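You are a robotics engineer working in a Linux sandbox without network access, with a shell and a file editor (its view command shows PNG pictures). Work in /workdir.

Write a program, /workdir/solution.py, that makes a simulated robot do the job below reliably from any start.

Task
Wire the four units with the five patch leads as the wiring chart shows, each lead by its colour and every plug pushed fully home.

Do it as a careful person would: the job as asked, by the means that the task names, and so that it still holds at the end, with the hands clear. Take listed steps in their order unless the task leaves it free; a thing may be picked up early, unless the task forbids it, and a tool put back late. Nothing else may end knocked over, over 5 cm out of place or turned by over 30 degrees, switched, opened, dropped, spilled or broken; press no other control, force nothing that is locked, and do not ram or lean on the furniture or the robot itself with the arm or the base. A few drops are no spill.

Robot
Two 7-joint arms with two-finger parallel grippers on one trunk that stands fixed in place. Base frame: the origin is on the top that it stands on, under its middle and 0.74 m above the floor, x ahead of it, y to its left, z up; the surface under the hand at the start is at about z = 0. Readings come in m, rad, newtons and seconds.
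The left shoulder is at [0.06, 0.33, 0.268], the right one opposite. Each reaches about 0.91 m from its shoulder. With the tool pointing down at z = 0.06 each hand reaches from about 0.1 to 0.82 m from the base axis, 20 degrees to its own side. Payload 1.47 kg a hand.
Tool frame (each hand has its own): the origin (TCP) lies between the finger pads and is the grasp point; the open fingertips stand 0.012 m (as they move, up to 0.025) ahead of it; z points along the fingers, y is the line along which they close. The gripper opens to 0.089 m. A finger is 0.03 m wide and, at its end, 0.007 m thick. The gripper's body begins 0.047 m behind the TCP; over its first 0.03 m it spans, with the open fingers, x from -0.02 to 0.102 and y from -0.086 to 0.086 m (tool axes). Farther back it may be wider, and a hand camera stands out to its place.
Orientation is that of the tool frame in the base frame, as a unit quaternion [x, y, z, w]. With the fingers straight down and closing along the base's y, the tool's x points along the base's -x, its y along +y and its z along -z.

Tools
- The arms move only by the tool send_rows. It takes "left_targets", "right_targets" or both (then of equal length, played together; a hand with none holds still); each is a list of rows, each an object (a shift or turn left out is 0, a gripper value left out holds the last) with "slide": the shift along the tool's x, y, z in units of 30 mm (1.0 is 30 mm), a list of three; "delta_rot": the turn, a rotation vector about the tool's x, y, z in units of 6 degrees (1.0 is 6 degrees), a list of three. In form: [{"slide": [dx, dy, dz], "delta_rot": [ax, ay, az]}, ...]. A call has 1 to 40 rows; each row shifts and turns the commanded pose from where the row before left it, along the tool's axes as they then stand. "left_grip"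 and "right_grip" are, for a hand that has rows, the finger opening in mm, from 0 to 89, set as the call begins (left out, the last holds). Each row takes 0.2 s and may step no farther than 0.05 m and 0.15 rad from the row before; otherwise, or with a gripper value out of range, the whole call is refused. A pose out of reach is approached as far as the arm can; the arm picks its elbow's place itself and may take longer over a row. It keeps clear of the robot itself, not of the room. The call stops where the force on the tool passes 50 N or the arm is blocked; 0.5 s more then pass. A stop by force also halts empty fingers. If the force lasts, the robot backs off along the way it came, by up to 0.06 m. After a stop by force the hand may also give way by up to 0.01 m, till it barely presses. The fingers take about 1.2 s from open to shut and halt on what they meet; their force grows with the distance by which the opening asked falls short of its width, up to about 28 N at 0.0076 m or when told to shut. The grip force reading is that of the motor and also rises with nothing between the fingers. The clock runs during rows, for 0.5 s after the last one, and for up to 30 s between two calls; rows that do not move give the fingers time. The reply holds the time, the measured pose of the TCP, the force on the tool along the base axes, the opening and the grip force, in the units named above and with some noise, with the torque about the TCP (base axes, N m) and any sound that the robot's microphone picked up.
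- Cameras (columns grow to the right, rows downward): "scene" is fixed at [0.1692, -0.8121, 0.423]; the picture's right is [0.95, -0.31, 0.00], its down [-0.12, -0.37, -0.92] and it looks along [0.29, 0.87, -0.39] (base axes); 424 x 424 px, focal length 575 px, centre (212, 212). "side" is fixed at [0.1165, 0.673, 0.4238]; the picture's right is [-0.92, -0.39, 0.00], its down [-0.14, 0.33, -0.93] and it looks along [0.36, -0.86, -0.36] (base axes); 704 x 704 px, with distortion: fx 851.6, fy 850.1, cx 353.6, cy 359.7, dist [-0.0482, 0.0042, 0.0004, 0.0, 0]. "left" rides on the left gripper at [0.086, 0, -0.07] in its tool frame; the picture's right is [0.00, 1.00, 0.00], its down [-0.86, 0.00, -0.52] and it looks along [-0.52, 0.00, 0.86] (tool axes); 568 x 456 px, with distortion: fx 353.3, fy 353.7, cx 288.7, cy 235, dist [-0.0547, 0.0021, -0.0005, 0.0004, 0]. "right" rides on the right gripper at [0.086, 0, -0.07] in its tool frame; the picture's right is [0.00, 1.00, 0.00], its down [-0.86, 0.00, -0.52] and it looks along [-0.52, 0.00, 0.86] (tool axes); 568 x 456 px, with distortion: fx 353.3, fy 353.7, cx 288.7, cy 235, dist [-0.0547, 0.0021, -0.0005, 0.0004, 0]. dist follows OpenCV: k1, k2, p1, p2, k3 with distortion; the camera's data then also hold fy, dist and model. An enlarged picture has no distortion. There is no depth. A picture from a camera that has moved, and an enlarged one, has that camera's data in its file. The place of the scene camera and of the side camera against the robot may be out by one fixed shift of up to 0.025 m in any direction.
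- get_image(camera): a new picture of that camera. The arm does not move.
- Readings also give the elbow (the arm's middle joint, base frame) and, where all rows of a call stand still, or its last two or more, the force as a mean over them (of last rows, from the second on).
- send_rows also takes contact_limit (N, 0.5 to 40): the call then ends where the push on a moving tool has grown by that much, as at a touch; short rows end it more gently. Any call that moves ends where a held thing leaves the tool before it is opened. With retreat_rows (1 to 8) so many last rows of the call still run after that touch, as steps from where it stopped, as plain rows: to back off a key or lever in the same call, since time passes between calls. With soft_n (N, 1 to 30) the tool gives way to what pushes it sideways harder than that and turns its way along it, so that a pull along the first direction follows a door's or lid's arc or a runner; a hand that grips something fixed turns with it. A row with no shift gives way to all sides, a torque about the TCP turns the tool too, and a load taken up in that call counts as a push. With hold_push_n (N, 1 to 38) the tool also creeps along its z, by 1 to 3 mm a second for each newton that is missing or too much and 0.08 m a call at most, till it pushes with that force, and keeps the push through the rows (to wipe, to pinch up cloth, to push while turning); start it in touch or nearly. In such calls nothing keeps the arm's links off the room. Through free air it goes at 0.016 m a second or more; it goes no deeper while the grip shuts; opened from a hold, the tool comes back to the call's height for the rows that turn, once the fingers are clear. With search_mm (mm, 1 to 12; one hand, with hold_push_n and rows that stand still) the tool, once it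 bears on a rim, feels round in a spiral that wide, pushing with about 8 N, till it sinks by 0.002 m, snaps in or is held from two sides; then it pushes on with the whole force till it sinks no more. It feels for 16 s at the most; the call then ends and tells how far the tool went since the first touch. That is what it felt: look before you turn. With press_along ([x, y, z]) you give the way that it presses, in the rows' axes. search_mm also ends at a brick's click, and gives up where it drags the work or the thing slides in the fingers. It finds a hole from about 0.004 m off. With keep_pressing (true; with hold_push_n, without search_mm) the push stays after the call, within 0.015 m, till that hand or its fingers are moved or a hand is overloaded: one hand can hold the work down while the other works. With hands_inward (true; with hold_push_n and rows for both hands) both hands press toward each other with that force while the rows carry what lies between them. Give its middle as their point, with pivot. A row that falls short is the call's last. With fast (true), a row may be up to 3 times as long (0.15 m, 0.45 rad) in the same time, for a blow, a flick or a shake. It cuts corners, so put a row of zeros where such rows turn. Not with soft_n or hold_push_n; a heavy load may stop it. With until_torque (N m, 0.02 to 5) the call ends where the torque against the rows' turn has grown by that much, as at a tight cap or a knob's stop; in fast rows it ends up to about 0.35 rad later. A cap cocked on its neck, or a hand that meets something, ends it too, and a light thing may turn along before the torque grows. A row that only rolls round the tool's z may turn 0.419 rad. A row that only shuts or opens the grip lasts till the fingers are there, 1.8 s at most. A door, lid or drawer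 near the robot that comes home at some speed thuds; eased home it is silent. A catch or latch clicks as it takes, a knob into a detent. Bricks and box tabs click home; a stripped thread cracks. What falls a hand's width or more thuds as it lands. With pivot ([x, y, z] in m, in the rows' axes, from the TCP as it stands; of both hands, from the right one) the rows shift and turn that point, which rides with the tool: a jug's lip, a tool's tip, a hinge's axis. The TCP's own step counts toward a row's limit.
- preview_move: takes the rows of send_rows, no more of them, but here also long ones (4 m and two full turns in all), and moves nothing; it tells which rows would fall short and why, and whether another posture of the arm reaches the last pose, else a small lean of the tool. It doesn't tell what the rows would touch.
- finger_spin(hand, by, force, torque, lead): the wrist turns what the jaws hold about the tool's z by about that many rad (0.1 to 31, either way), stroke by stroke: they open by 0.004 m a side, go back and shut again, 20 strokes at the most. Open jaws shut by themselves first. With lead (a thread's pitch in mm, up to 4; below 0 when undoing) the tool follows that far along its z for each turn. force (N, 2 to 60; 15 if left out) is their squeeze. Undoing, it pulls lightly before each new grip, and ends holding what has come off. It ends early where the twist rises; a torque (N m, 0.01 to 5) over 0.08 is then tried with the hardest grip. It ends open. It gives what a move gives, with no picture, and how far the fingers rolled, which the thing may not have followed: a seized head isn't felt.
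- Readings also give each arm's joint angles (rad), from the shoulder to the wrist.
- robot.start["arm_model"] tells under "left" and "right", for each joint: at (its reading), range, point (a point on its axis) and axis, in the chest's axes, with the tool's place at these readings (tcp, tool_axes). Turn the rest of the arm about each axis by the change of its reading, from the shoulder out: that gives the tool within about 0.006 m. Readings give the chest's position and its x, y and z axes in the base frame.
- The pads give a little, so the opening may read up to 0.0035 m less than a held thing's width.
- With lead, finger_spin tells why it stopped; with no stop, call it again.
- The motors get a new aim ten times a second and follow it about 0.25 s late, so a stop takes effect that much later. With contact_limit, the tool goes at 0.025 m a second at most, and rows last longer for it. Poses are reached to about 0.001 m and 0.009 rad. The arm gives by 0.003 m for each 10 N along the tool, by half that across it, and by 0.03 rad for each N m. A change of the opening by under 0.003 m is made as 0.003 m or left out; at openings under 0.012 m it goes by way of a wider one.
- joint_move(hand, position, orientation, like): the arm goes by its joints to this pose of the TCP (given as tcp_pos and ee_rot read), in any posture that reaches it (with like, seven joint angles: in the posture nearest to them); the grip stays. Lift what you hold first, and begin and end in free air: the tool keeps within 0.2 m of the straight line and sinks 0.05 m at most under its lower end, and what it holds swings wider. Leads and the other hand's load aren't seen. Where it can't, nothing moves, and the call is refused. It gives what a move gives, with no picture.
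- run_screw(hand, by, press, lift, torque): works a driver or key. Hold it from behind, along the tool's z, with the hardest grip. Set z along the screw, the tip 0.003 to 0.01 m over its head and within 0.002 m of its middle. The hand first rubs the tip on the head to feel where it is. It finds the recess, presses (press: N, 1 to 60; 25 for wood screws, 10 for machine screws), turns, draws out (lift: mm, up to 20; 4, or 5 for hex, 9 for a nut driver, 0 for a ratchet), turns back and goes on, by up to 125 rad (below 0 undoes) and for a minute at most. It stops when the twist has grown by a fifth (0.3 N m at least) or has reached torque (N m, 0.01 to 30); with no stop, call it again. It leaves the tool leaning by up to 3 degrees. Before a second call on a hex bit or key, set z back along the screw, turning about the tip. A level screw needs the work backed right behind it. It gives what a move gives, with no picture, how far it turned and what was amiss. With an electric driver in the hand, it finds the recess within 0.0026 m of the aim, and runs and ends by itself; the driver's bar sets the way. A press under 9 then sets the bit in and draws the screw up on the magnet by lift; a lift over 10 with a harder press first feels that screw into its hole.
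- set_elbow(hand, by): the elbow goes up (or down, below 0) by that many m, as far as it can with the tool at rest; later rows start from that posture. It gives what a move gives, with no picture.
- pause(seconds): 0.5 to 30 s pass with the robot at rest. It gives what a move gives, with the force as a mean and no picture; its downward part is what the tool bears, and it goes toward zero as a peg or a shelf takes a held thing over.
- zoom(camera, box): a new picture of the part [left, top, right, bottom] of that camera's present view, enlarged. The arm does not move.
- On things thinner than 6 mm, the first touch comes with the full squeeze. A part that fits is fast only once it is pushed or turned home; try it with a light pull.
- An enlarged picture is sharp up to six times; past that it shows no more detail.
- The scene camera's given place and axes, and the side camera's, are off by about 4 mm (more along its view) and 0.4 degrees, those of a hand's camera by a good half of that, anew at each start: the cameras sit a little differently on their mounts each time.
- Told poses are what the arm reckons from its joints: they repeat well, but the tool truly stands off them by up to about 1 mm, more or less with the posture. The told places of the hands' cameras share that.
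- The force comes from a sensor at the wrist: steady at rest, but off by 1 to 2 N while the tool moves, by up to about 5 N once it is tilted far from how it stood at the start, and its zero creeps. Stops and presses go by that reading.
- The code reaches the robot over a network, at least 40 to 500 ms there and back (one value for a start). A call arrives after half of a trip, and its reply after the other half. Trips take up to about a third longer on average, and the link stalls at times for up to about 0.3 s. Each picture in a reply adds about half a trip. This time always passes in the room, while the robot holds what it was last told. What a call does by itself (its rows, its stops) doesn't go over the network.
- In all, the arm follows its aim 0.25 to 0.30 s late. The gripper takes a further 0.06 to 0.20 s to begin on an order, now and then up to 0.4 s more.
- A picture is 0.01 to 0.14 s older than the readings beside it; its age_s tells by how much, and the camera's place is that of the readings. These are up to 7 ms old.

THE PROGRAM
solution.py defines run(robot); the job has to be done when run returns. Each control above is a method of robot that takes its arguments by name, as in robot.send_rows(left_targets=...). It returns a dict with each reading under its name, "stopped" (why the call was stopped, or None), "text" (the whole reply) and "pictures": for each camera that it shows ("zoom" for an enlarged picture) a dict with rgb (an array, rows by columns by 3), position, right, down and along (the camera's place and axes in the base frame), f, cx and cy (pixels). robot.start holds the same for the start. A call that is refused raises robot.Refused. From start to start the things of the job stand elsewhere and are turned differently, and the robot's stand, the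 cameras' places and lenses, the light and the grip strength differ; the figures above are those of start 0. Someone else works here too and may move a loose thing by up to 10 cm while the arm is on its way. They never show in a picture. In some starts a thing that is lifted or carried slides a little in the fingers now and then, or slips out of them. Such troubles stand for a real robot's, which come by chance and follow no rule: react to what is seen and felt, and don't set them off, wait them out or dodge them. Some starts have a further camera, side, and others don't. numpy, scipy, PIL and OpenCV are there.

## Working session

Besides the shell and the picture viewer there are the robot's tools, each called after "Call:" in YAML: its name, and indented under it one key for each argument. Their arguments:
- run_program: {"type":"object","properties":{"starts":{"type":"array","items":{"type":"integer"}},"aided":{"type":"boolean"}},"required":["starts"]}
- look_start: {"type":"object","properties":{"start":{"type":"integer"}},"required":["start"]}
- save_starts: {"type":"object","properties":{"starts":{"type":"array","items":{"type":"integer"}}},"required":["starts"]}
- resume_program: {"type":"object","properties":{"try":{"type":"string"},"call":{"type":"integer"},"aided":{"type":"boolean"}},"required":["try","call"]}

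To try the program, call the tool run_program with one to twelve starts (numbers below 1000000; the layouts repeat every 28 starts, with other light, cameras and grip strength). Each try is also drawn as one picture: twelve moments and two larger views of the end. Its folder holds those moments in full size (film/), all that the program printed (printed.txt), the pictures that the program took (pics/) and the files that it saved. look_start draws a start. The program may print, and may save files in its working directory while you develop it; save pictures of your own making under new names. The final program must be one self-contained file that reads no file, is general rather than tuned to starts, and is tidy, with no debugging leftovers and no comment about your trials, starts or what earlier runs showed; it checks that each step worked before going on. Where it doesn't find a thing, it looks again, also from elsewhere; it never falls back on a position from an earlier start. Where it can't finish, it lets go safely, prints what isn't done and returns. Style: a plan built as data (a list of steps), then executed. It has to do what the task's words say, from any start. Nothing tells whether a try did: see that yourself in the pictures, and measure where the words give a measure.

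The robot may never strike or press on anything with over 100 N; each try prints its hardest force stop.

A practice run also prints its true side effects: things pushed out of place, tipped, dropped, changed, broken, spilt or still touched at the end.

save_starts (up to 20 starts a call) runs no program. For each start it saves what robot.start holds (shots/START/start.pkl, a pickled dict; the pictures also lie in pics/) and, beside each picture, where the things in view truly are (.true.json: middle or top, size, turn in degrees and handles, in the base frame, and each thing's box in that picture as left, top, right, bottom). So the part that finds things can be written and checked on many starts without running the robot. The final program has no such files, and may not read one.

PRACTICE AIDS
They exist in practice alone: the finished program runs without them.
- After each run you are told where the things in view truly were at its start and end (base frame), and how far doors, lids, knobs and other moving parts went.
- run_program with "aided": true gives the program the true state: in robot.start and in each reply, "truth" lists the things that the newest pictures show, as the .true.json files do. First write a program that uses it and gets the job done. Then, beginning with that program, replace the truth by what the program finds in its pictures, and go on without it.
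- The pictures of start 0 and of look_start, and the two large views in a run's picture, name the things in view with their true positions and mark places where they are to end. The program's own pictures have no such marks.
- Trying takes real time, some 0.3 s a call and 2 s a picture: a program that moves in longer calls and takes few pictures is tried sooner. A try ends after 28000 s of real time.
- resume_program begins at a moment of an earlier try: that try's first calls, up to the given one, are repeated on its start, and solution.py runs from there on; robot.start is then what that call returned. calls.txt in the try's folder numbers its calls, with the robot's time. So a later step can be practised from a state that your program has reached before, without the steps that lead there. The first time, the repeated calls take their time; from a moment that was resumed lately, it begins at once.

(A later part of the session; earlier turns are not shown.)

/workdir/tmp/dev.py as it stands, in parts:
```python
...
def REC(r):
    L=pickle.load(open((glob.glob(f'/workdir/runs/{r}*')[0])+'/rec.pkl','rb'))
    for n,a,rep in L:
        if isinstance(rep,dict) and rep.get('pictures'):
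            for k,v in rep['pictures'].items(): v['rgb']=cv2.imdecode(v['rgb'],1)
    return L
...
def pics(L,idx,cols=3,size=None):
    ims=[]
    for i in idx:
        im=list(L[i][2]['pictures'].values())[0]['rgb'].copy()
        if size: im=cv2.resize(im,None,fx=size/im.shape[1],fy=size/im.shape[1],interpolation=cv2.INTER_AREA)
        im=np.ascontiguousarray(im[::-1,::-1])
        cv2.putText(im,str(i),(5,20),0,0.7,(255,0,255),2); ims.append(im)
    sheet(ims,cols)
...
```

Call:
run_program:
  starts: [1,3,17,12]

```text
start 1: the program did not end by itself; ended at 25669 s after 17588 calls; force stops 2, the hardest at 69 N; side effects: none; picture: runs/012_start1/film.png
truly, at the start (base frame, m): orange patch lead middle [0.303, 0.066, 0.003]; orange patch plug middle [0.414, 0.109, 0.007], turned -85.0 degrees; orange patch plug middle [0.42, 0.044, 0.007], turned -84.0 degrees; green patch lead middle [0.306, -0.158, 0.004]; green patch plug middle [0.419, -0.122, 0.007], turned -89.0 degrees; green patch plug middle [0.42, -0.188, 0.007], turned -89.0 degrees; yellow patch lead middle [0.389, 0.222, 0.005]; yellow patch plug middle [0.476, 0.288, 0.007], turned -57.0 degrees; yellow patch plug middle [0.512, 0.233, 0.007], turned -57.0 degrees; blue patch lead middle [0.211, -0.178, 0.003]; blue patch plug middle [0.329, -0.165, 0.007], turned -100.0 degrees; blue patch plug middle [0.318, -0.23, 0.007], turned -100.0 degrees; red patch lead middle [0.226, 0.055, 0.004]; red patch plug middle [0.35, 0.048, 0.007], turned -105.0 degrees; red patch plug middle [0.319, -0.007, 0.007], turned -104.0 degrees; small parts carton middle [0.575, 0.258, 0.045], turned -88.0 degrees
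truly, at the end (base frame, m): orange patch lead middle [0.398, 0.065, 0.03]; orange patch plug middle [0.447, 0.178, 0.036], turned -89.0 degrees; orange patch plug middle [0.447, 0.108, 0.036], turned -90.0 degrees; green patch lead middle [0.412, -0.14, 0.016]; green patch plug middle [0.355, -0.133, 0.012], turned -139.0 degrees; green patch plug middle [0.449, -0.044, 0.036], turned -90.0 degrees; yellow patch lead middle [0.359, -0.064, 0.025]; yellow patch plug middle [0.45, 0.02, 0.036], turned -89.0 degrees; yellow patch plug middle [0.45, -0.196, 0.036], turned -91.0 degrees; blue patch lead middle [0.35, -0.175, 0.011]; blue patch plug middle [0.45, -0.088, 0.036], turned -90.0 degrees; blue patch plug middle [0.45, -0.24, 0.036], turned -90.0 degrees; red patch lead middle [0.362, -0.094, 0.027]; red patch plug middle [0.45, -0.131, 0.036], turned -92.0 degrees; red patch plug middle [0.376, -0.169, 0.009], turned -61.0 degrees; brass thumb nut middle [0.297, 0.379, 0.009], turned -90.0 degrees
33.   25.1] [ 0.5 -1.1  3.1]
[17542] cord width 3.3 [ 0.6 -1.1  2.5]
[17543] plug_in: the lead caught on something: stopped in row 4 (right hand): the force on the tool changed by as much as was asked; the commanded pose now lies on the row's line, as far along as the tool got
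[17546] == plug_in red 6 25594.3
[17553] loose red:(394 -104 9.3 15) green:(369 -162 7.7 -159)
[17558] loose red:(392 -102 7.7 17) orange:(452 129 7.1 -3) green:(369 -166 7.8 179)
[17558] hindered [ 0.392 -0.102  0.008] {'green', 'red', 'blue'} None right
[17562] loose red:(392 -102 6.6 17) orange:(452 129 7.1 -3) green:(370 -164 9.4 -178)
[17562] cord holds 31 [(48, 5.05), (53, 0.46), (58, 0.26), (63, 0.37), (68, 0.49), (73, 0.87), (78, 3.05), (83, 5.13), (88, 5.14), (93, 5.16), (98, 5.17), (103, 5.18), (108, 5.19), (113, 4.54), (118, 4.22), (123, 4.29), (128, 4.24), (133, 4.25), (138, 4.26), (143, 4.28), (148, 4.29), (153, 4.3), (158, 4.31), (163, 4.45), (168, 4.46)]
[17562] pull out red 58 [344.9 -85.5   6. ] -58
[17565] touch [345.3 -85.5  25.1] [ 0.6 -1.1  3. ]
[17566] cord width 2.7 [ 0.8 -1.   2.8]
[17569] lay down at [ 0.33  -0.273  0.007] 0.009
[17570] plug_in: the lead caught on something: stopped in row 2 (right hand): the force on the tool changed by as much as was asked; the commanded pose now lies on the row's line, as far along as the tool got
[17573] == check  6 25647.9
[17586]   socket 0 [-4.1 -0.8 -1.1] [np.float64(1.0), np.float64(1.0), np.float64(1.0)]
[17586]   socket 1 [-3.3 -0.7 -1.8] [np.float64(1.0), np.float64(1.0), np.float64(1.0)]
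[17586]   socket 2 [0. 0. 0.] [np.float64(0.0), np.float64(0.0), np.float64(0.0)]
[17586]   socket 3 [-0.6 -0.5 -1.3] [np.float64(0.95), np.float64(0.93), np.float64(0.87)]
[17586]   socket 4 [-2.2 -0.5 -0.8] [np.float64(1.0), np.float64(1.0), np.float64(0.65)]
[17586]   socket 5 [-0.5  0.1 -0.3] [np.float64(0.98), np.float64(1.0), np.float64(0.9)]
[17586]   socket 6 [-1.7  1.4 -0.7] [np.float64(0.87), np.float64(0.95), np.float64(0.61)]
[17586]   socket 7 [-0.8  0.9 -0. ] [np.float64(1.0), np.float64(1.0), np.float64(0.65)]
[17586]   socket 8 [ 0.2  0.3 -0.7] [np.float64(1.0), np.float64(1.0), np.float64(0.58)]
[17586]   socket 9 [0. 0. 0.] [np.float64(0.0), np.float64(0.0), np.float64(0.0)]
[17588] Not done: the orange plug in socket 1 from the left.
[17588] Not done: the orange plug in socket 2 from the left.
[17588] Not done: the green plug in socket 3 from the left.
[17588] Not done: the red plug in socket 10 from the left.

start 3: the program ran to its end; ended at 2480 s after 1490 calls; force stops 0; side effects: none; picture: runs/012_start3/film.png
truly, at the start (base frame, m): orange patch lead middle [0.269, 0.114, 0.004]; orange patch plug middle [0.387, 0.089, 0.007], turned -117.0 degrees; orange patch plug middle [0.354, 0.032, 0.007], turned -118.0 degrees; green patch lead middle [0.241, -0.146, 0.008]; green patch plug middle [0.343, -0.17, 0.008], turned -120.0 degrees; green patch plug middle [0.353, -0.19, 0.007], turned -100.0 degrees; yellow patch lead middle [0.26, 0.167, 0.004]; yellow patch plug middle [0.373, 0.205, 0.007], turned -89.0 degrees; yellow patch plug middle [0.374, 0.138, 0.007], turned -88.0 degrees; blue patch lead middle [0.145, -0.189, 0.004]; blue patch plug middle [0.255, -0.133, 0.007], turned -78.0 degrees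; blue patch plug middle [0.262, -0.224, 0.007], turned -92.0 degrees; red patch lead middle [0.246, -0.083, 0.003]; red patch plug middle [0.345, -0.018, 0.007], turned -72.0 degrees; red patch plug middle [0.365, -0.08, 0.007], turned -74.0 degrees; wiring chart middle [0.647, -0.05, 0.148], turned -90.0 degrees
truly, at the end (base frame, m): orange patch lead middle [0.337, 0.14, 0.018]; orange patch plug middle [0.45, 0.178, 0.036], turned -89.0 degrees; orange patch plug middle [0.449, 0.108, 0.036], turned -90.0 degrees; green patch lead middle [0.321, -0.029, 0.01]; green patch plug middle [0.45, 0.064, 0.036], turned -90.0 degrees; green patch plug middle [0.352, -0.198, 0.007], turned -152.0 degrees; yellow patch lead middle [0.351, -0.082, 0.024]; yellow patch plug middle [0.45, -0.196, 0.036], turned 90.0 degrees; yellow patch plug middle [0.45, 0.02, 0.036], turned 90.0 degrees; blue patch lead middle [0.342, -0.164, 0.021]; blue patch plug middle [0.45, -0.088, 0.036], turned -90.0 degrees; blue patch plug middle [0.451, -0.24, 0.036], turned -90.0 degrees; red patch lead middle [0.368, -0.203, 0.029]; red patch plug middle [0.451, -0.132, 0.036], turned -89.0 degrees; red patch plug middle [0.451, -0.284, 0.036], turned -91.0 degrees; brass thumb nut middle [0.297, 0.379, 0.009], turned -90.0 degrees
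4(1.0), np.float64(1.0), np.float64(0.58)]
[1288]   socket 4 [0. 0. 0.] [np.float64(0.0), np.float64(0.0), np.float64(0.0)]
[1288]   socket 5 [ 0.4  0.2 -0.5] [np.float64(1.0), np.float64(1.0), np.float64(0.6)]
[1288]   socket 6 [ 0.6 -0.6 -0.5] [np.float64(1.0), np.float64(1.0), np.float64(0.53)]
[1288]   socket 7 [-0.5  0.1 -0.5] [np.float64(0.96), np.float64(0.98), np.float64(0.98)]
[1288]   socket 8 [ 0.7 -0.1 -0.1] [np.float64(1.0), np.float64(1.0), np.float64(0.57)]
[1288]   socket 9 [ 0.9  0.4 -0.3] [np.float64(1.0), np.float64(1.0), np.float64(0.54)]
[1288] == plug_in green 1 2170.6
[1296] loose 
[1303] loose 
[1314] loose green:(351 -195 4.7 -63)
[1319] loose 
[1319] plug_in: no loose green plug is seen
[1320] == plug_in green 2 2222.0
[1327] loose 
[1334] loose 
[1345] loose green:(351 -195 5.0 -64)
[1350] loose 
[1350] plug_in: no loose green plug is seen
[1351] == plug_in green 3 2268.2
[1358] loose 
[1365] loose 
[1376] loose green:(351 -195 4.0 -64)
[1381] loose 
[1381] plug_in: no loose green plug is seen
[1382] == plug_in green 4 2315.3
[1389] loose 
[1396] loose 
[1407] loose green:(351 -195 4.6 -63)
[1412] loose 
[1412] plug_in: no loose green plug is seen
[1413] == plug_in green 5 2361.5
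[1420] loose 
[1427] loose 
[1438] loose green:(351 -195 5.1 -63)
[1443] loose 
[1443] plug_in: no loose green plug is seen
[1444] == plug_in green 6 2409.5
[1451] loose 
[1458] loose 
[1469] loose green:(351 -195 5.4 -64)
[1474] loose 
[1474] plug_in: no loose green plug is seen
[1475] == check  6 2455.9
[1488]   socket 0 [-0.2 -0.7 -0.6] [np.float64(1.0), np.float64(1.0), np.float64(0.66)]
[1488]   socket 1 [-0.8 -0.2 -0.8] [np.float64(0.97), np.float64(0.97), np.float64(0.86)]
[1488]   socket 2 [ 0.3 -0.5 -0.5] [np.float64(0.82), np.float64(0.85), np.float64(0.41)]
[1488]   socket 3 [ 0.4  0.2 -0.7] [np.float64(1.0), np.float64(1.0), np.float64(0.57)]
[1488]   socket 4 [0. 0. 0.] [np.float64(0.0), np.float64(0.0), np.float64(0.0)]
[1488]   socket 5 [ 0.5  0.3 -0.4] [np.float64(1.0), np.float64(0.98), np.float64(0.98)]
[1488]   socket 6 [ 0.6 -0.5 -0.6] [np.float64(1.0), np.float64(1.0), np.float64(0.55)]
[1488]   socket 7 [ 0.3  0.  -0.6] [np.float64(1.0), np.float64(1.0), np.float64(0.69)]
[1488]   socket 8 [ 0.8 -0.1 -0.5] [np.float64(1.0), np.float64(1.0), np.float64(0.52)]
[1488]   socket 9 [ 1.   0.2 -0.5] [np.float64(1.0), np.float64(1.0), np.float64(0.52)]
[1490] Not done: the green plug in socket 5 from the left.
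real 2186 cpu 60 pictures 586

start 17: the program ran to its end; ended at 3163 s after 1911 calls; force stops 0; side effects: none; picture: runs/012_start17/film.png
truly, at the start (base frame, m): orange patch lead middle [0.251, 0.0, 0.004]; orange patch plug middle [0.369, 0.019, 0.007], turned -94.0 degrees; orange patch plug middle [0.359, -0.048, 0.007], turned -98.0 degrees; green patch lead middle [0.251, -0.128, 0.003]; green patch plug middle [0.37, -0.125, 0.007], turned -105.0 degrees; green patch plug middle [0.353, -0.189, 0.007], turned -105.0 degrees; yellow patch lead middle [0.349, 0.32, 0.003]; yellow patch plug middle [0.47, 0.3, 0.007], turned -124.0 degrees; yellow patch plug middle [0.434, 0.245, 0.007], turned -124.0 degrees; blue patch lead middle [0.318, -0.4, 0.002]; blue patch plug middle [0.398, -0.313, 0.007], turned -59.0 degrees; blue patch plug middle [0.432, -0.369, 0.007], turned -59.0 degrees; red patch lead middle [0.276, -0.05, 0.003]; red patch plug middle [0.39, -0.017, 0.007], turned -90.0 degrees; red patch plug middle [0.391, -0.083, 0.007], turned -90.0 degrees; small parts carton middle [0.575, 0.258, 0.045], turned -88.0 degrees
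truly, at the end (base frame, m): orange patch lead middle [0.349, 0.14, 0.022]; orange patch plug middle [0.45, 0.178, 0.036], turned -90.0 degrees; orange patch plug middle [0.45, 0.108, 0.036], turned -90.0 degrees; green patch lead middle [0.248, -0.168, 0.007]; green patch plug middle [0.356, -0.14, 0.008], turned -85.0 degrees; green patch plug middle [0.315, -0.084, 0.008], turned -31.0 degrees; yellow patch lead middle [0.374, -0.09, 0.034]; yellow patch plug middle [0.45, 0.02, 0.036], turned -90.0 degrees; yellow patch plug middle [0.451, -0.196, 0.036], turned 90.0 degrees; blue patch lead middle [0.341, -0.17, 0.021]; blue patch plug middle [0.45, -0.088, 0.036], turned -90.0 degrees; blue patch plug middle [0.45, -0.24, 0.036], turned -90.0 degrees; red patch lead middle [0.244, -0.171, 0.003]; red patch plug middle [0.319, -0.114, 0.012], turned 140.0 degrees; red patch plug middle [0.356, -0.122, 0.01], turned 105.0 degrees; brass thumb nut middle [0.297, 0.379, 0.009], turned -90.0 degrees
 green:(314 -88 6.5 60),(353 -140 7.1 5)
[1864] hindered [ 0.353 -0.124  0.008] {'green', 'blue', 'red'} None right
[1868] loose red:(354 -123 6.8 16),(318 -117 9.5 50) green:(314 -88 5.9 60),(354 -140 6.4 5)
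[1868] cord holds 10 []
[1868] plug_in: the red cord cannot be taken
[1869] == plug_in red 4 3108.2
[1873] loose red:(353 -124 8.1 16),(318 -117 8.2 49) green:(314 -88 7.2 60),(353 -140 7.3 6)
[1873] hindered [ 0.353 -0.124  0.008] {'green', 'blue', 'red'} None right
[1877] loose red:(354 -123 6.8 17),(318 -117 10.1 50) green:(314 -88 6.2 60),(353 -140 7.2 5)
[1877] cord holds 8 []
[1877] plug_in: the red cord cannot be taken
[1878] == plug_in red 5 3118.7
[1882] loose red:(353 -124 7.7 15),(318 -117 8.0 49) green:(313 -88 6.3 60),(353 -140 6.9 6)
[1882] hindered [ 0.353 -0.124  0.008] {'green', 'blue', 'red'} None right
[1886] loose red:(354 -123 6.7 16),(318 -117 9.3 50) green:(314 -88 5.6 60),(354 -140 6.7 5)
[1886] cord holds 11 []
[1886] plug_in: the red cord cannot be taken
[1887] == plug_in red 6 3129.1
[1891] loose red:(353 -124 8.1 16),(318 -117 7.8 51) green:(314 -88 6.8 60),(353 -140 7.3 6)
[1891] hindered [ 0.353 -0.124  0.008] {'green', 'blue', 'red'} None right
[1895] loose red:(354 -123 6.8 16),(318 -117 9.2 50) green:(314 -88 5.8 59),(354 -140 6.7 5)
[1895] cord holds 10 []
[1895] plug_in: the red cord cannot be taken
[1896] == check  6 3139.6
[1909]   socket 0 [ 0.4 -0.   0. ] [np.float64(1.0), np.float64(1.0), np.float64(0.59)]
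[1909]   socket 1 [ 0.6  0.3 -0.4] [np.float64(1.0), np.float64(1.0), np.float64(0.55)]
[1909]   socket 2 [0. 0. 0.] [np.float64(0.0), np.float64(0.0), np.float64(0.0)]
[1909]   socket 3 [0.6 0.  0.6] [np.float64(1.0), np.float64(1.0), np.float64(0.57)]
[1909]   socket 4 [0. 0. 0.] [np.float64(0.0), np.float64(0.0), np.float64(0.0)]
[1909]   socket 5 [ 1.2  0.3 -0.4] [np.float64(1.0), np.float64(1.0), np.float64(0.5)]
[1909]   socket 6 [0. 0. 0.] [np.float64(0.0), np.float64(0.0), np.float64(0.0)]
[1909]   socket 7 [ 1.4  0.3 -0.1] [np.float64(1.0), np.float64(0.98), np.float64(0.64)]
[1909]   socket 8 [ 0.5  0.3 -0. ] [np.float64(1.0), np.float64(1.0), np.float64(0.58)]
[1909]   socket 9 [0. 0. 0.] [np.float64(0.0), np.float64(0.0), np.float64(0.0)]
[1911] Not done: the green plug in socket 3 from the left.
[1911] Not done: the green plug in socket 5 from the left.
[1911] Not done: the red plug in socket 7 from the left.
[1911] Not done: the red plug in socket 10 from the left.
real 2592 cpu 188 pictures 719

start 12: the program ran to its end; ended at 760 s after 426 calls; force stops 0; side effects: none; picture: runs/012_start12/film.png
truly, at the start (base frame, m): orange patch lead middle [0.3, 0.114, 0.004]; orange patch plug middle [0.433, 0.106, 0.007], turned -105.0 degrees; orange patch plug middle [0.373, 0.029, 0.007], turned -113.0 degrees; green patch lead middle [0.29, -0.162, 0.004]; green patch plug middle [0.402, -0.12, 0.007], turned -82.0 degrees; green patch plug middle [0.406, -0.176, 0.007], turned -82.0 degrees; yellow patch lead middle [0.322, 0.246, 0.003]; yellow patch plug middle [0.439, 0.227, 0.007], turned -116.0 degrees; yellow patch plug middle [0.411, 0.167, 0.007], turned -116.0 degrees; blue patch lead middle [0.32, -0.242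, 0.003]; blue patch plug middle [0.438, -0.262, 0.007], turned -115.0 degrees; blue patch plug middle [0.408, -0.322, 0.007], turned -117.0 degrees; red patch lead middle [0.233, 0.051, 0.003]; red patch plug middle [0.35, 0.069, 0.007], turned -102.0 degrees; red patch plug middle [0.342, 0.0, 0.007], turned -98.0 degrees; wiring chart middle [0.647, -0.05, 0.148], turned -90.0 degrees
truly, at the end (base frame, m): orange patch lead middle [0.346, 0.114, 0.024]; orange patch plug middle [0.45, 0.178, 0.036], turned -90.0 degrees; orange patch plug middle [0.45, 0.108, 0.036], turned -20.0 degrees; green patch lead middle [0.36, 0.002, 0.022]; green patch plug middle [0.45, 0.064, 0.036], turned -89.0 degrees; green patch plug middle [0.45, -0.044, 0.036], turned -90.0 degrees; yellow patch lead middle [0.382, -0.09, 0.03]; yellow patch plug middle [0.45, 0.02, 0.036], turned -89.0 degrees; yellow patch plug middle [0.45, -0.196, 0.036], turned -90.0 degrees; blue patch lead middle [0.342, -0.164, 0.017]; blue patch plug middle [0.45, -0.088, 0.036], turned -90.0 degrees; blue patch plug middle [0.45, -0.24, 0.036], turned -90.0 degrees; red patch lead middle [0.344, -0.219, 0.018]; red patch plug middle [0.45, -0.132, 0.036], turned -90.0 degrees; red patch plug middle [0.451, -0.284, 0.036], turned -90.0 degrees; brass thumb nut middle [0.297, 0.379, 0.009], turned -90.0 degrees
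7] [np.float64(1.0), np.float64(1.0), np.float64(0.57)]
[378]   socket 6 [ 0.6 -0.1 -0.3] [np.float64(1.0), np.float64(1.0), np.float64(0.54)]
[378]   socket 7 [ 0.3 -0.2 -0.8] [np.float64(1.0), np.float64(1.0), np.float64(0.57)]
[378]   socket 8 [-0.3 -0.6 -0. ] [np.float64(1.0), np.float64(1.0), np.float64(0.59)]
[378]   socket 9 [0. 0. 0.] [np.float64(0.0), np.float64(0.0), np.float64(0.0)]
[378] == plug_in red 1 665.6
[382] loose red:(394 -45 6.5 13)
[382] hindered [ 0.394 -0.045  0.006] {'green', 'orange', 'yellow'} None right
[386] loose red:(394 -45 6.5 13)
[386] cord holds 31 [(43, 4.04), (48, 3.58), (53, 0.06), (58, 0.07), (63, 0.08), (68, 0.1), (73, 0.17), (78, 0.12), (83, 1.39), (88, 3.34), (93, 4.16), (98, 4.4), (103, 4.98), (108, 4.96), (113, 4.94), (118, 4.95), (123, 4.93), (128, 5.14), (133, 3.25), (138, 1.39), (143, 1.02), (148, 0.48), (153, 1.08), (158, 0.56), (163, 0.57), (168, 0.52)]
[386] pull out red 53 [342.  -55.1   2. ] 6
[389] touch [341.9 -55.5  25.2] [0.1 0.1 0.8]
[390] cord width 3.2 [0.4 0.2 0.1]
[393] lay down at [ 0.29  -0.084  0.007] 0.011
[396] == plug_in red 2 704.9
[400] loose red:(299 -106 5.8 -14)
[402] take red [ 298.8 -105.7    5.8] -13.7 pitch 1.7 again [ 0.6 -0.4 -0. ] 0.2 1.0 [np.float64(6.0), 22.0, np.float64(22.5)]
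[404]   shut 14.1 [-0.2 -0.3 -0.4]
[406] aim [-6.1  0.  22.9] pitch -0.4 ring [-1.2 -0.5  0. ] 0.37
[408]   entered 4.7 [-9.3 -0.1 -0.2] [-3.3 -0.5 -1.1] 
[409]   pushed 19 left 9.4 -> -0.9 [-1.7 -0.5  0.3] snap stopped in row 12 
[410]   gap -1.3 [-6.6  0.  23.3] pitch -0.7 [-1.7 -0.5  0.3]
[411] == check  2 738.6
[424]   socket 0 [ 0.8 -0.4 -0.1] [np.float64(1.0), np.float64(1.0), np.float64(0.52)]
[424]   socket 1 [ 1.2 -0.5 -0.4] [np.float64(1.0), np.float64(1.0), np.float64(0.56)]
[424]   socket 2 [ 1.1 -0.1  0.3] [np.float64(0.78), np.float64(0.8), np.float64(0.39)]
[424]   socket 3 [ 0.9 -0.2  0.4] [np.float64(0.98), np.float64(1.0), np.float64(0.54)]
[424]   socket 4 [ 1.1  0.  -0.6] [np.float64(0.87), np.float64(0.93), np.float64(0.51)]
[424]   socket 5 [ 0.7 -0.1 -0.7] [np.float64(1.0), np.float64(1.0), np.float64(0.55)]
[424]   socket 6 [ 0.5 -0.6 -0.1] [np.float64(1.0), np.float64(1.0), np.float64(0.56)]
[424]   socket 7 [-0.  -0.1 -0.5] [np.float64(1.0), np.float64(1.0), np.float64(0.62)]
[424]   socket 8 [-0.5 -0.5 -0.1] [np.float64(1.0), np.float64(1.0), np.float64(0.62)]
[424]   socket 9 [ 0.1 -0.  -0.3] [np.float64(0.98), np.float64(1.0), np.float64(0.56)]
real 831 cpu 23 pictures 150
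```

```bash
cd /workdir && du -sh runs/012*; df -h /workdir | tail -1; cat > tmp/show.sh <<'EOF'
#!/bin/bash
# show.sh run from to
sed -e 's/np.float64(\([^)]*\))/\1/g' runs/$1/printed.txt | awk -F'[][]' -v a=$2 -v b=$3 '$2>=a && $2<=b' | grep -v -E '^\[[0-9]+\] (  entered|  pushed 19.*snap|  gap -|aim|  shut 14.0|  socket|touch|cord holds|mounts|== (calib|find|read))' | cut -c1-${4:-230}
EOF
chmod +x tmp/show.sh; tmp/show.sh 012_start12 0 380
```

```text
3.2G	runs/012_start1
114M	runs/012_start12
446M	runs/012_start17
388M	runs/012_start3
/dev/vda        252G  5.9G   76G   8% /
[24] rack [458.8 460.7] [ 177.9  108.2   64.2   20.3  -43.4  -87.4 -131.2 -195.2 -239.1 -283.3]
[33] loose red:(339 1 7.7 -8),(347 70 7.7 -12) orange:(430 107 8.0 -15),(370 31 7.5 -23) yellow:(407 169 8.0 -25),(436 228 6.6 -25) green:(403 -175 5.4 9),(398 -120 6.1 7) blue:(435 -260 5.2 -25),(405 -319 6.8 -27)
[33] order ('green', 'blue', 'red', 'yellow', 'orange') 1.71 {'red': [set(), set()], 'orange': [set(), set()], 'yellow': [set(), set()], 'green': [set(), set()], 'blue': [set(), set()]}
[33] == plug_in green 1 50.9
[38] loose red:(339 1 6.2 -10),(347 70 7.7 -12) orange:(370 31 6.9 -25),(430 107 8.0 -15) yellow:(407 169 8.0 -25),(436 228 6.6 -25) green:(398 -120 6.4 9),(403 -176 6.4 9) blue:(406 -319 6.3 -28),(435 -260 5.9 -26)
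[40] take green [ 402.8 -176.1    6.4] 9.2 pitch 2.1 again [-0.2 -0.5 -0. ] -1.0 0.94 [6.0, 22.0, 19.5]
[42]   shut 14.1 [-0.1  0.2  0. ]
[49] == plug_in green 1 84.7
[53] loose red:(346 70 6.3 -13),(339 0 5.9 -6) orange:(370 31 6.2 -23),(430 106 7.6 -13) yellow:(407 169 8.0 -25),(436 228 6.6 -25) green:(403 -114 6.1 -55) blue:(435 -260 6.7 -27),(406 -319 6.4 -28)
[55] take green [ 402.7 -113.5    6.1] -54.7 pitch 0.1 again [ 0.8 -0.2 -0. ] -0.2 0.98 [6.0, 22.0, 19.5]
[57]   shut 14.1 [-0.1  0.  -0.1]
[64] == plug_in blue 1 117.4
[68] loose red:(346 70 6.3 -13),(339 0 5.9 -6) orange:(370 31 6.2 -23),(430 106 7.6 -13) yellow:(407 169 8.0 -25),(436 228 6.6 -25) blue:(406 -320 5.3 -27),(435 -260 6.4 -26)
[70] take blue [ 435.2 -260.4    6.4] -25.6 pitch 1.6 again [ 0.1 -0.4  0. ] -0.3 0.77 [6.0, 22.0, 19.5]
[72]   shut 14.1 [ 0.  -0.1 -0.1]
[79] == plug_in blue 1 149.3
[83] loose red:(346 70 6.3 -13),(339 0 5.9 -6) orange:(370 31 6.2 -23),(430 106 7.6 -13) yellow:(407 169 8.0 -25),(436 228 6.6 -25) blue:(407 -316 6.5 -46)
[85] take blue [ 407.1 -316.4    6.5] -45.6 pitch 2.0 again [ 0.2 -0.1 -0. ] -0.0 1.0 [6.0, 22.0, 19.5]
[87]   shut 14.1 [ 0.1 -0.1 -0.2]
[98] == plug_in red 1 181.6
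[102] loose red:(347 70 6.5 -12),(349 19 6.4 -15) orange:(430 107 7.3 -14),(370 31 6.5 -23) yellow:(408 169 7.0 -27),(436 228 6.9 -24)
[104] take red [346.7  70.1   6.5] -11.5 pitch 1.4 again [ 0.1 -0.1 -0. ] 0.4 1.0 [6.0, 22.0, 19.5]
[106]   shut 14.1 [-0.5  0.1  2.8]
[113] == plug_in red 1 216.2
[117] loose orange:(373 81 7.3 37),(391 52 6.7 32) yellow:(408 169 7.2 -27),(436 228 7.1 -28)
[117] plug_in: no loose red plug is seen
[118] == plug_in red 2 221.6
[125] loose orange:(373 82 7.3 37),(391 52 7.2 33) yellow:(407 169 7.7 -25),(436 228 6.7 -25)
[132] loose orange:(373 82 6.4 38),(391 51 7.1 32) yellow:(407 169 6.8 -25),(436 229 6.3 -26)
[143] loose orange:(373 81 7.8 37),(391 51 7.7 33) yellow:(408 168 5.5 -26),(436 228 5.7 -26)
[143] plug_in: no loose red plug is seen
[144] == plug_in red 3 260.8
[152] loose orange:(373 81 7.6 37),(391 51 7.5 33) yellow:(407 169 7.9 -25),(436 228 6.8 -26)
[159] loose orange:(372 82 7.3 37),(391 51 6.9 32) yellow:(407 169 6.9 -25),(435 229 6.2 -25)
[170] loose orange:(373 81 6.9 37),(391 51 7.0 33) yellow:(408 169 5.7 -25),(436 228 6.0 -26)
[170] plug_in: no loose red plug is seen
[171] == plug_in red 4 300.9
[179] loose orange:(373 81 8.1 37),(391 52 8.2 33) yellow:(436 228 6.6 -25),(407 169 8.0 -25)
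[186] loose orange:(373 82 6.4 37),(391 52 8.2 33) yellow:(407 169 6.8 -25),(435 229 6.2 -26)
[197] loose red:(298 -66 7.7 74) orange:(373 81 7.0 37),(391 51 7.0 32) yellow:(408 169 6.0 -26),(436 228 6.3 -26)
[202] loose orange:(373 81 7.2 37),(391 52 6.9 33) yellow:(408 169 6.8 -28),(436 228 6.3 -26)
[202] plug_in: no loose red plug is seen
[203] == plug_in red 5 346.7
[210] loose red:(359 18 9.1 33) orange:(373 82 7.4 37),(391 52 7.4 33) yellow:(407 169 7.8 -26),(436 228 6.5 -25)
[215] loose orange:(373 81 6.7 37),(392 52 6.0 33) yellow:(407 169 7.4 -26),(436 229 6.6 -25)
[215] plug_in: no loose red plug is seen
[216] == plug_in red 6 366.4
[223] loose orange:(373 82 7.3 37),(391 52 7.2 33) yellow:(407 169 7.6 -25),(436 228 7.0 -26)
[230] loose orange:(373 81 7.3 37),(390 51 6.8 32) yellow:(408 169 6.9 -25),(435 229 6.2 -25)
[241] loose orange:(373 81 6.8 37),(391 51 6.7 33) yellow:(436 228 6.4 -26),(408 169 6.1 -26)
[241] plug_in: no loose red plug is seen
[242] == plug_in yellow 1 404.1
[246] loose orange:(373 81 6.7 37),(391 51 6.6 33) yellow:(408 169 6.2 -25),(436 228 6.2 -26)
[248] take yellow [436.1 228.1   6.2] -25.6 pitch 0.3 again [-0.  0.  0.] -0.1 1.0 [6.0, 22.0, 19.5]
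[250]   shut 14.1 [0.1 0.  0.1]
[257] == plug_in yellow 1 437.8
[261] loose orange:(373 79 6.3 41),(390 52 6.8 37) yellow:(406 140 6.9 53)
[263] take yellow [406.1 140.1   6.9] 52.6 pitch 2.6 again [0. 0. 0.] -0.5 1.0 [6.0, 22.0, 19.5]
[265]   shut 14.1 [ 0.  -0.1  0. ]
[273] == plug_in orange 1 477.5
[277] loose red:(358 16 5.7 46) orange:(388 55 7.1 39),(372 77 6.9 39)
[277] hindered [0.372 0.077 0.007] set() None left
[281] loose red:(358 17 7.1 44) orange:(372 77 6.7 39),(387 54 7.0 39)
[281] pull out orange 43 [338.6  50.4   2. ] 39
[285] cord width 3.2 [ 0.2  0.1 -0.3]
[288] lay down at [0.36  0.13  0.007] 0.003
[291] == plug_in orange 2 512.2
[295] loose red:(358 17 6.7 47) orange:(370 55 6.4 57),(339 126 6.7 43)
[297] take orange [338.9 126.1   6.7] 43.1 pitch 1.8 again [0.1 0.2 0. ] -0.0 1.0 [6.0, 22.0, 19.5]
[299]   shut 14.1 [-0.3  0.   0.1]
[306] == plug_in orange 1 542.8
[310] loose red:(358 18 6.8 45) orange:(370 56 6.6 57)
[310] hindered [0.37  0.056 0.007] {'green'} None left
[314] loose red:(358 18 6.3 44) orange:(369 56 7.3 57)
[314] pull out orange 143 [288.6   3.6   6. ] -84
[318] cord width 2.3 [ 0.4  0.6 -0.4]
[320] plug_in: the lead caught on something: stopped in row 15 (left hand): the force on the tool changed by as much as was asked; the commanded pose now lies on the row's line, as far along as the tool got
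[323] == plug_in orange 2 574.7
[331] loose orange:(398 36 8.8 -16)
[335] loose orange:(398 36 8.0 -15)
[335] hindered [0.398 0.036 0.008] {'green', 'yellow'} None left
[339] loose red:(364 14 6.7 16) orange:(400 36 6.9 -16)
[339] pull out orange 133 [272.1  66.8  10. ] -32
[343] cord width 2.7 [ 0.5  0.1 -0.4]
[346] lay down at [0.38  0.152 0.007] 0.426
[349] == plug_in orange 3 620.2
[353] loose red:(394 -46 6.6 13) orange:(368 112 5.5 -27)
[355] take orange [368.3 111.9   5.5] -27.2 pitch 0.4 again [0.6 0.2 0. ] -0.2 1.0 [6.0, 22.0, 19.5]
[357]   shut 14.1 [0.1 0.2 0. ]
[365] == check  1 649.3
[378] == plug_in red 1 665.6
```

```bash
cd /workdir && cat >> tmp/dev.py <<'EOF'
def PIC(r,i):
    fs=sorted(glob.glob(f'/workdir/runs/{r}/pics/*.png'))
    return fs
EOF
ls runs/012_start12/pics | head; cat > tmp/p.py <<'EOF'
import sys
exec(open('/workdir/tmp/dev.py').read())
L=REC(sys.argv[1]); a=sys.argv[2:]
cols=int(a[0]); size=int(a[1]); idx=[]
for t in a[2:]:
    if '-' in t:
        lo,hi=map(int,t.split('-')); idx+=[i for i in range(lo,min(hi+1,len(L))) if L[i][0] in('get_image','zoom')]
    else: idx.append(int(t))
pics(L,idx,cols,size)
EOF
python3 tmp/p.py 012_start12 4 450 29 31 33 100 102 104 108 115 117 275 277 310 314 335 339 380
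```

```text
000_left.json
000_left.png
000_right.json
000_right.png
000_scene.json
000_scene.png
000_side.json
000_side.png
005_right.json
005_right.pngTraceback (most recent call last):
  File "/workdir/tmp/p.py", line 9, in <module>
    pics(L,idx,cols,size)
    ~~~~^^^^^^^^^^^^^^^^^
  File "<string>", line 45, in pics
IndexError: list index out of range
```

View /workdir/tmp/a.png

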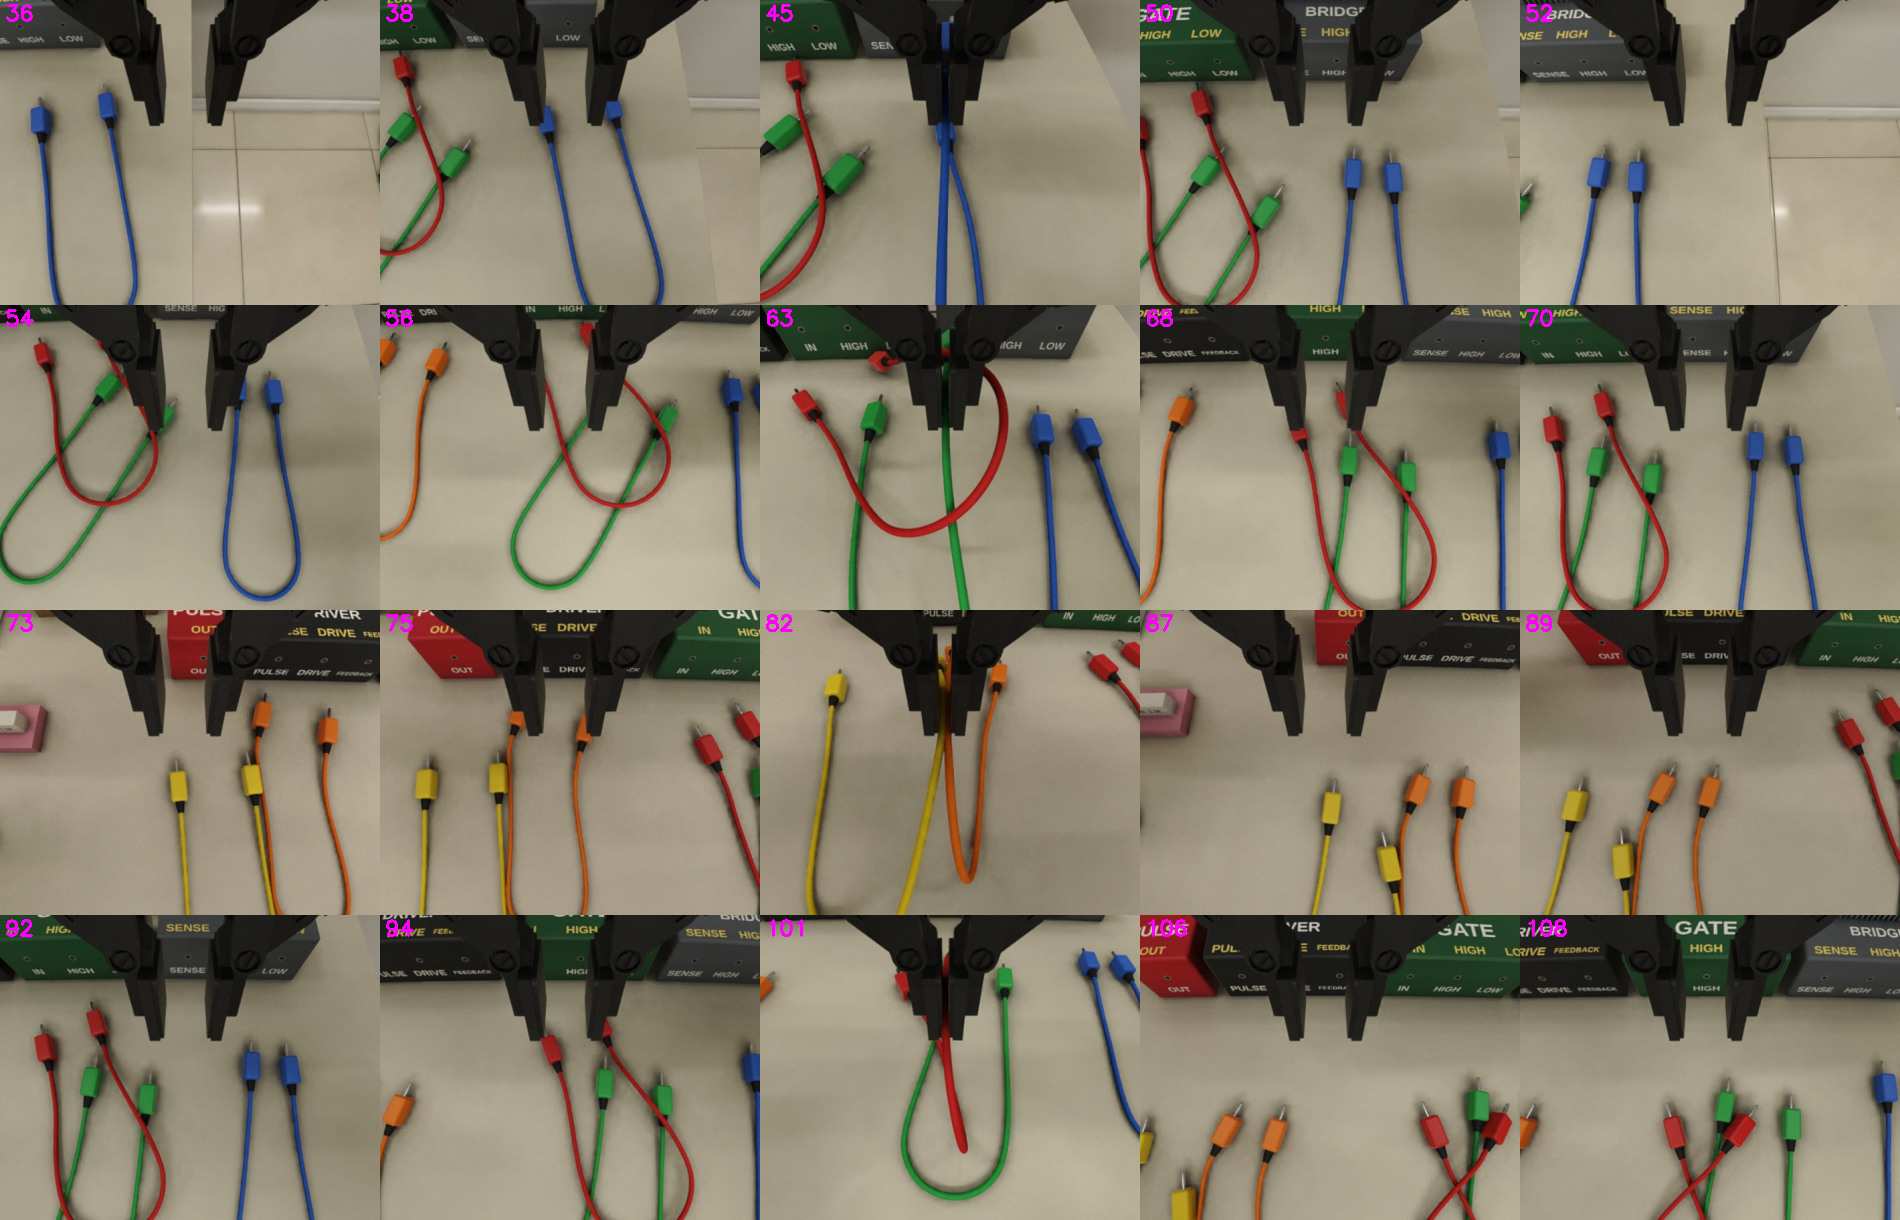

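```bash
cd /workdir && cat > tmp/p.py <<'EOF'
import sys,glob,cv2,numpy as np,os
r=sys.argv[1]; cols=int(sys.argv[2]); size=int(sys.argv[3])
fs={}
for f in glob.glob(f'/workdir/runs/{r}/pics/*.png'):
    n=int(os.path.basename(f).split('_')[0])
    if n: fs[n]=f
idx=[]
for t in sys.argv[4:]:
    if '-' in t:
        lo,hi=map(int,t.split('-')); idx+=[i for i in sorted(fs) if lo<=i<=hi]
    else: idx.append(min(fs,key=lambda k:abs(k-int(t))))
ims=[]
for i in idx:
    im=cv2.imread(fs[i]); im=cv2.resize(im,None,fx=size/max(im.shape[:2]),fy=size/max(im.shape[:2]),interpolation=cv2.INTER_AREA)
    im=np.ascontiguousarray(im[::-1,::-1][:int(size*456/568)]); cv2.putText(im,str(i),(5,20),0,0.7,(255,0,255),2); ims.append(im)
H=max(i.shape[0] for i in ims); W=max(i.shape[1] for i in ims)
M=np.zeros(((len(ims)+cols-1)//cols*H,cols*W,3),np.uint8)
for k,i in enumerate(ims): M[k//cols*H:k//cols*H+i.shape[0],k%cols*W:k%cols*W+i.shape[1]]=i
cv2.imwrite('/workdir/tmp/a.png',M)
EOF
python3 tmp/p.py 012_start12 4 450 28 31 33 100 102 104 108 115 117 275 277 310 314 335 339 380
```

```text
(no output)
```

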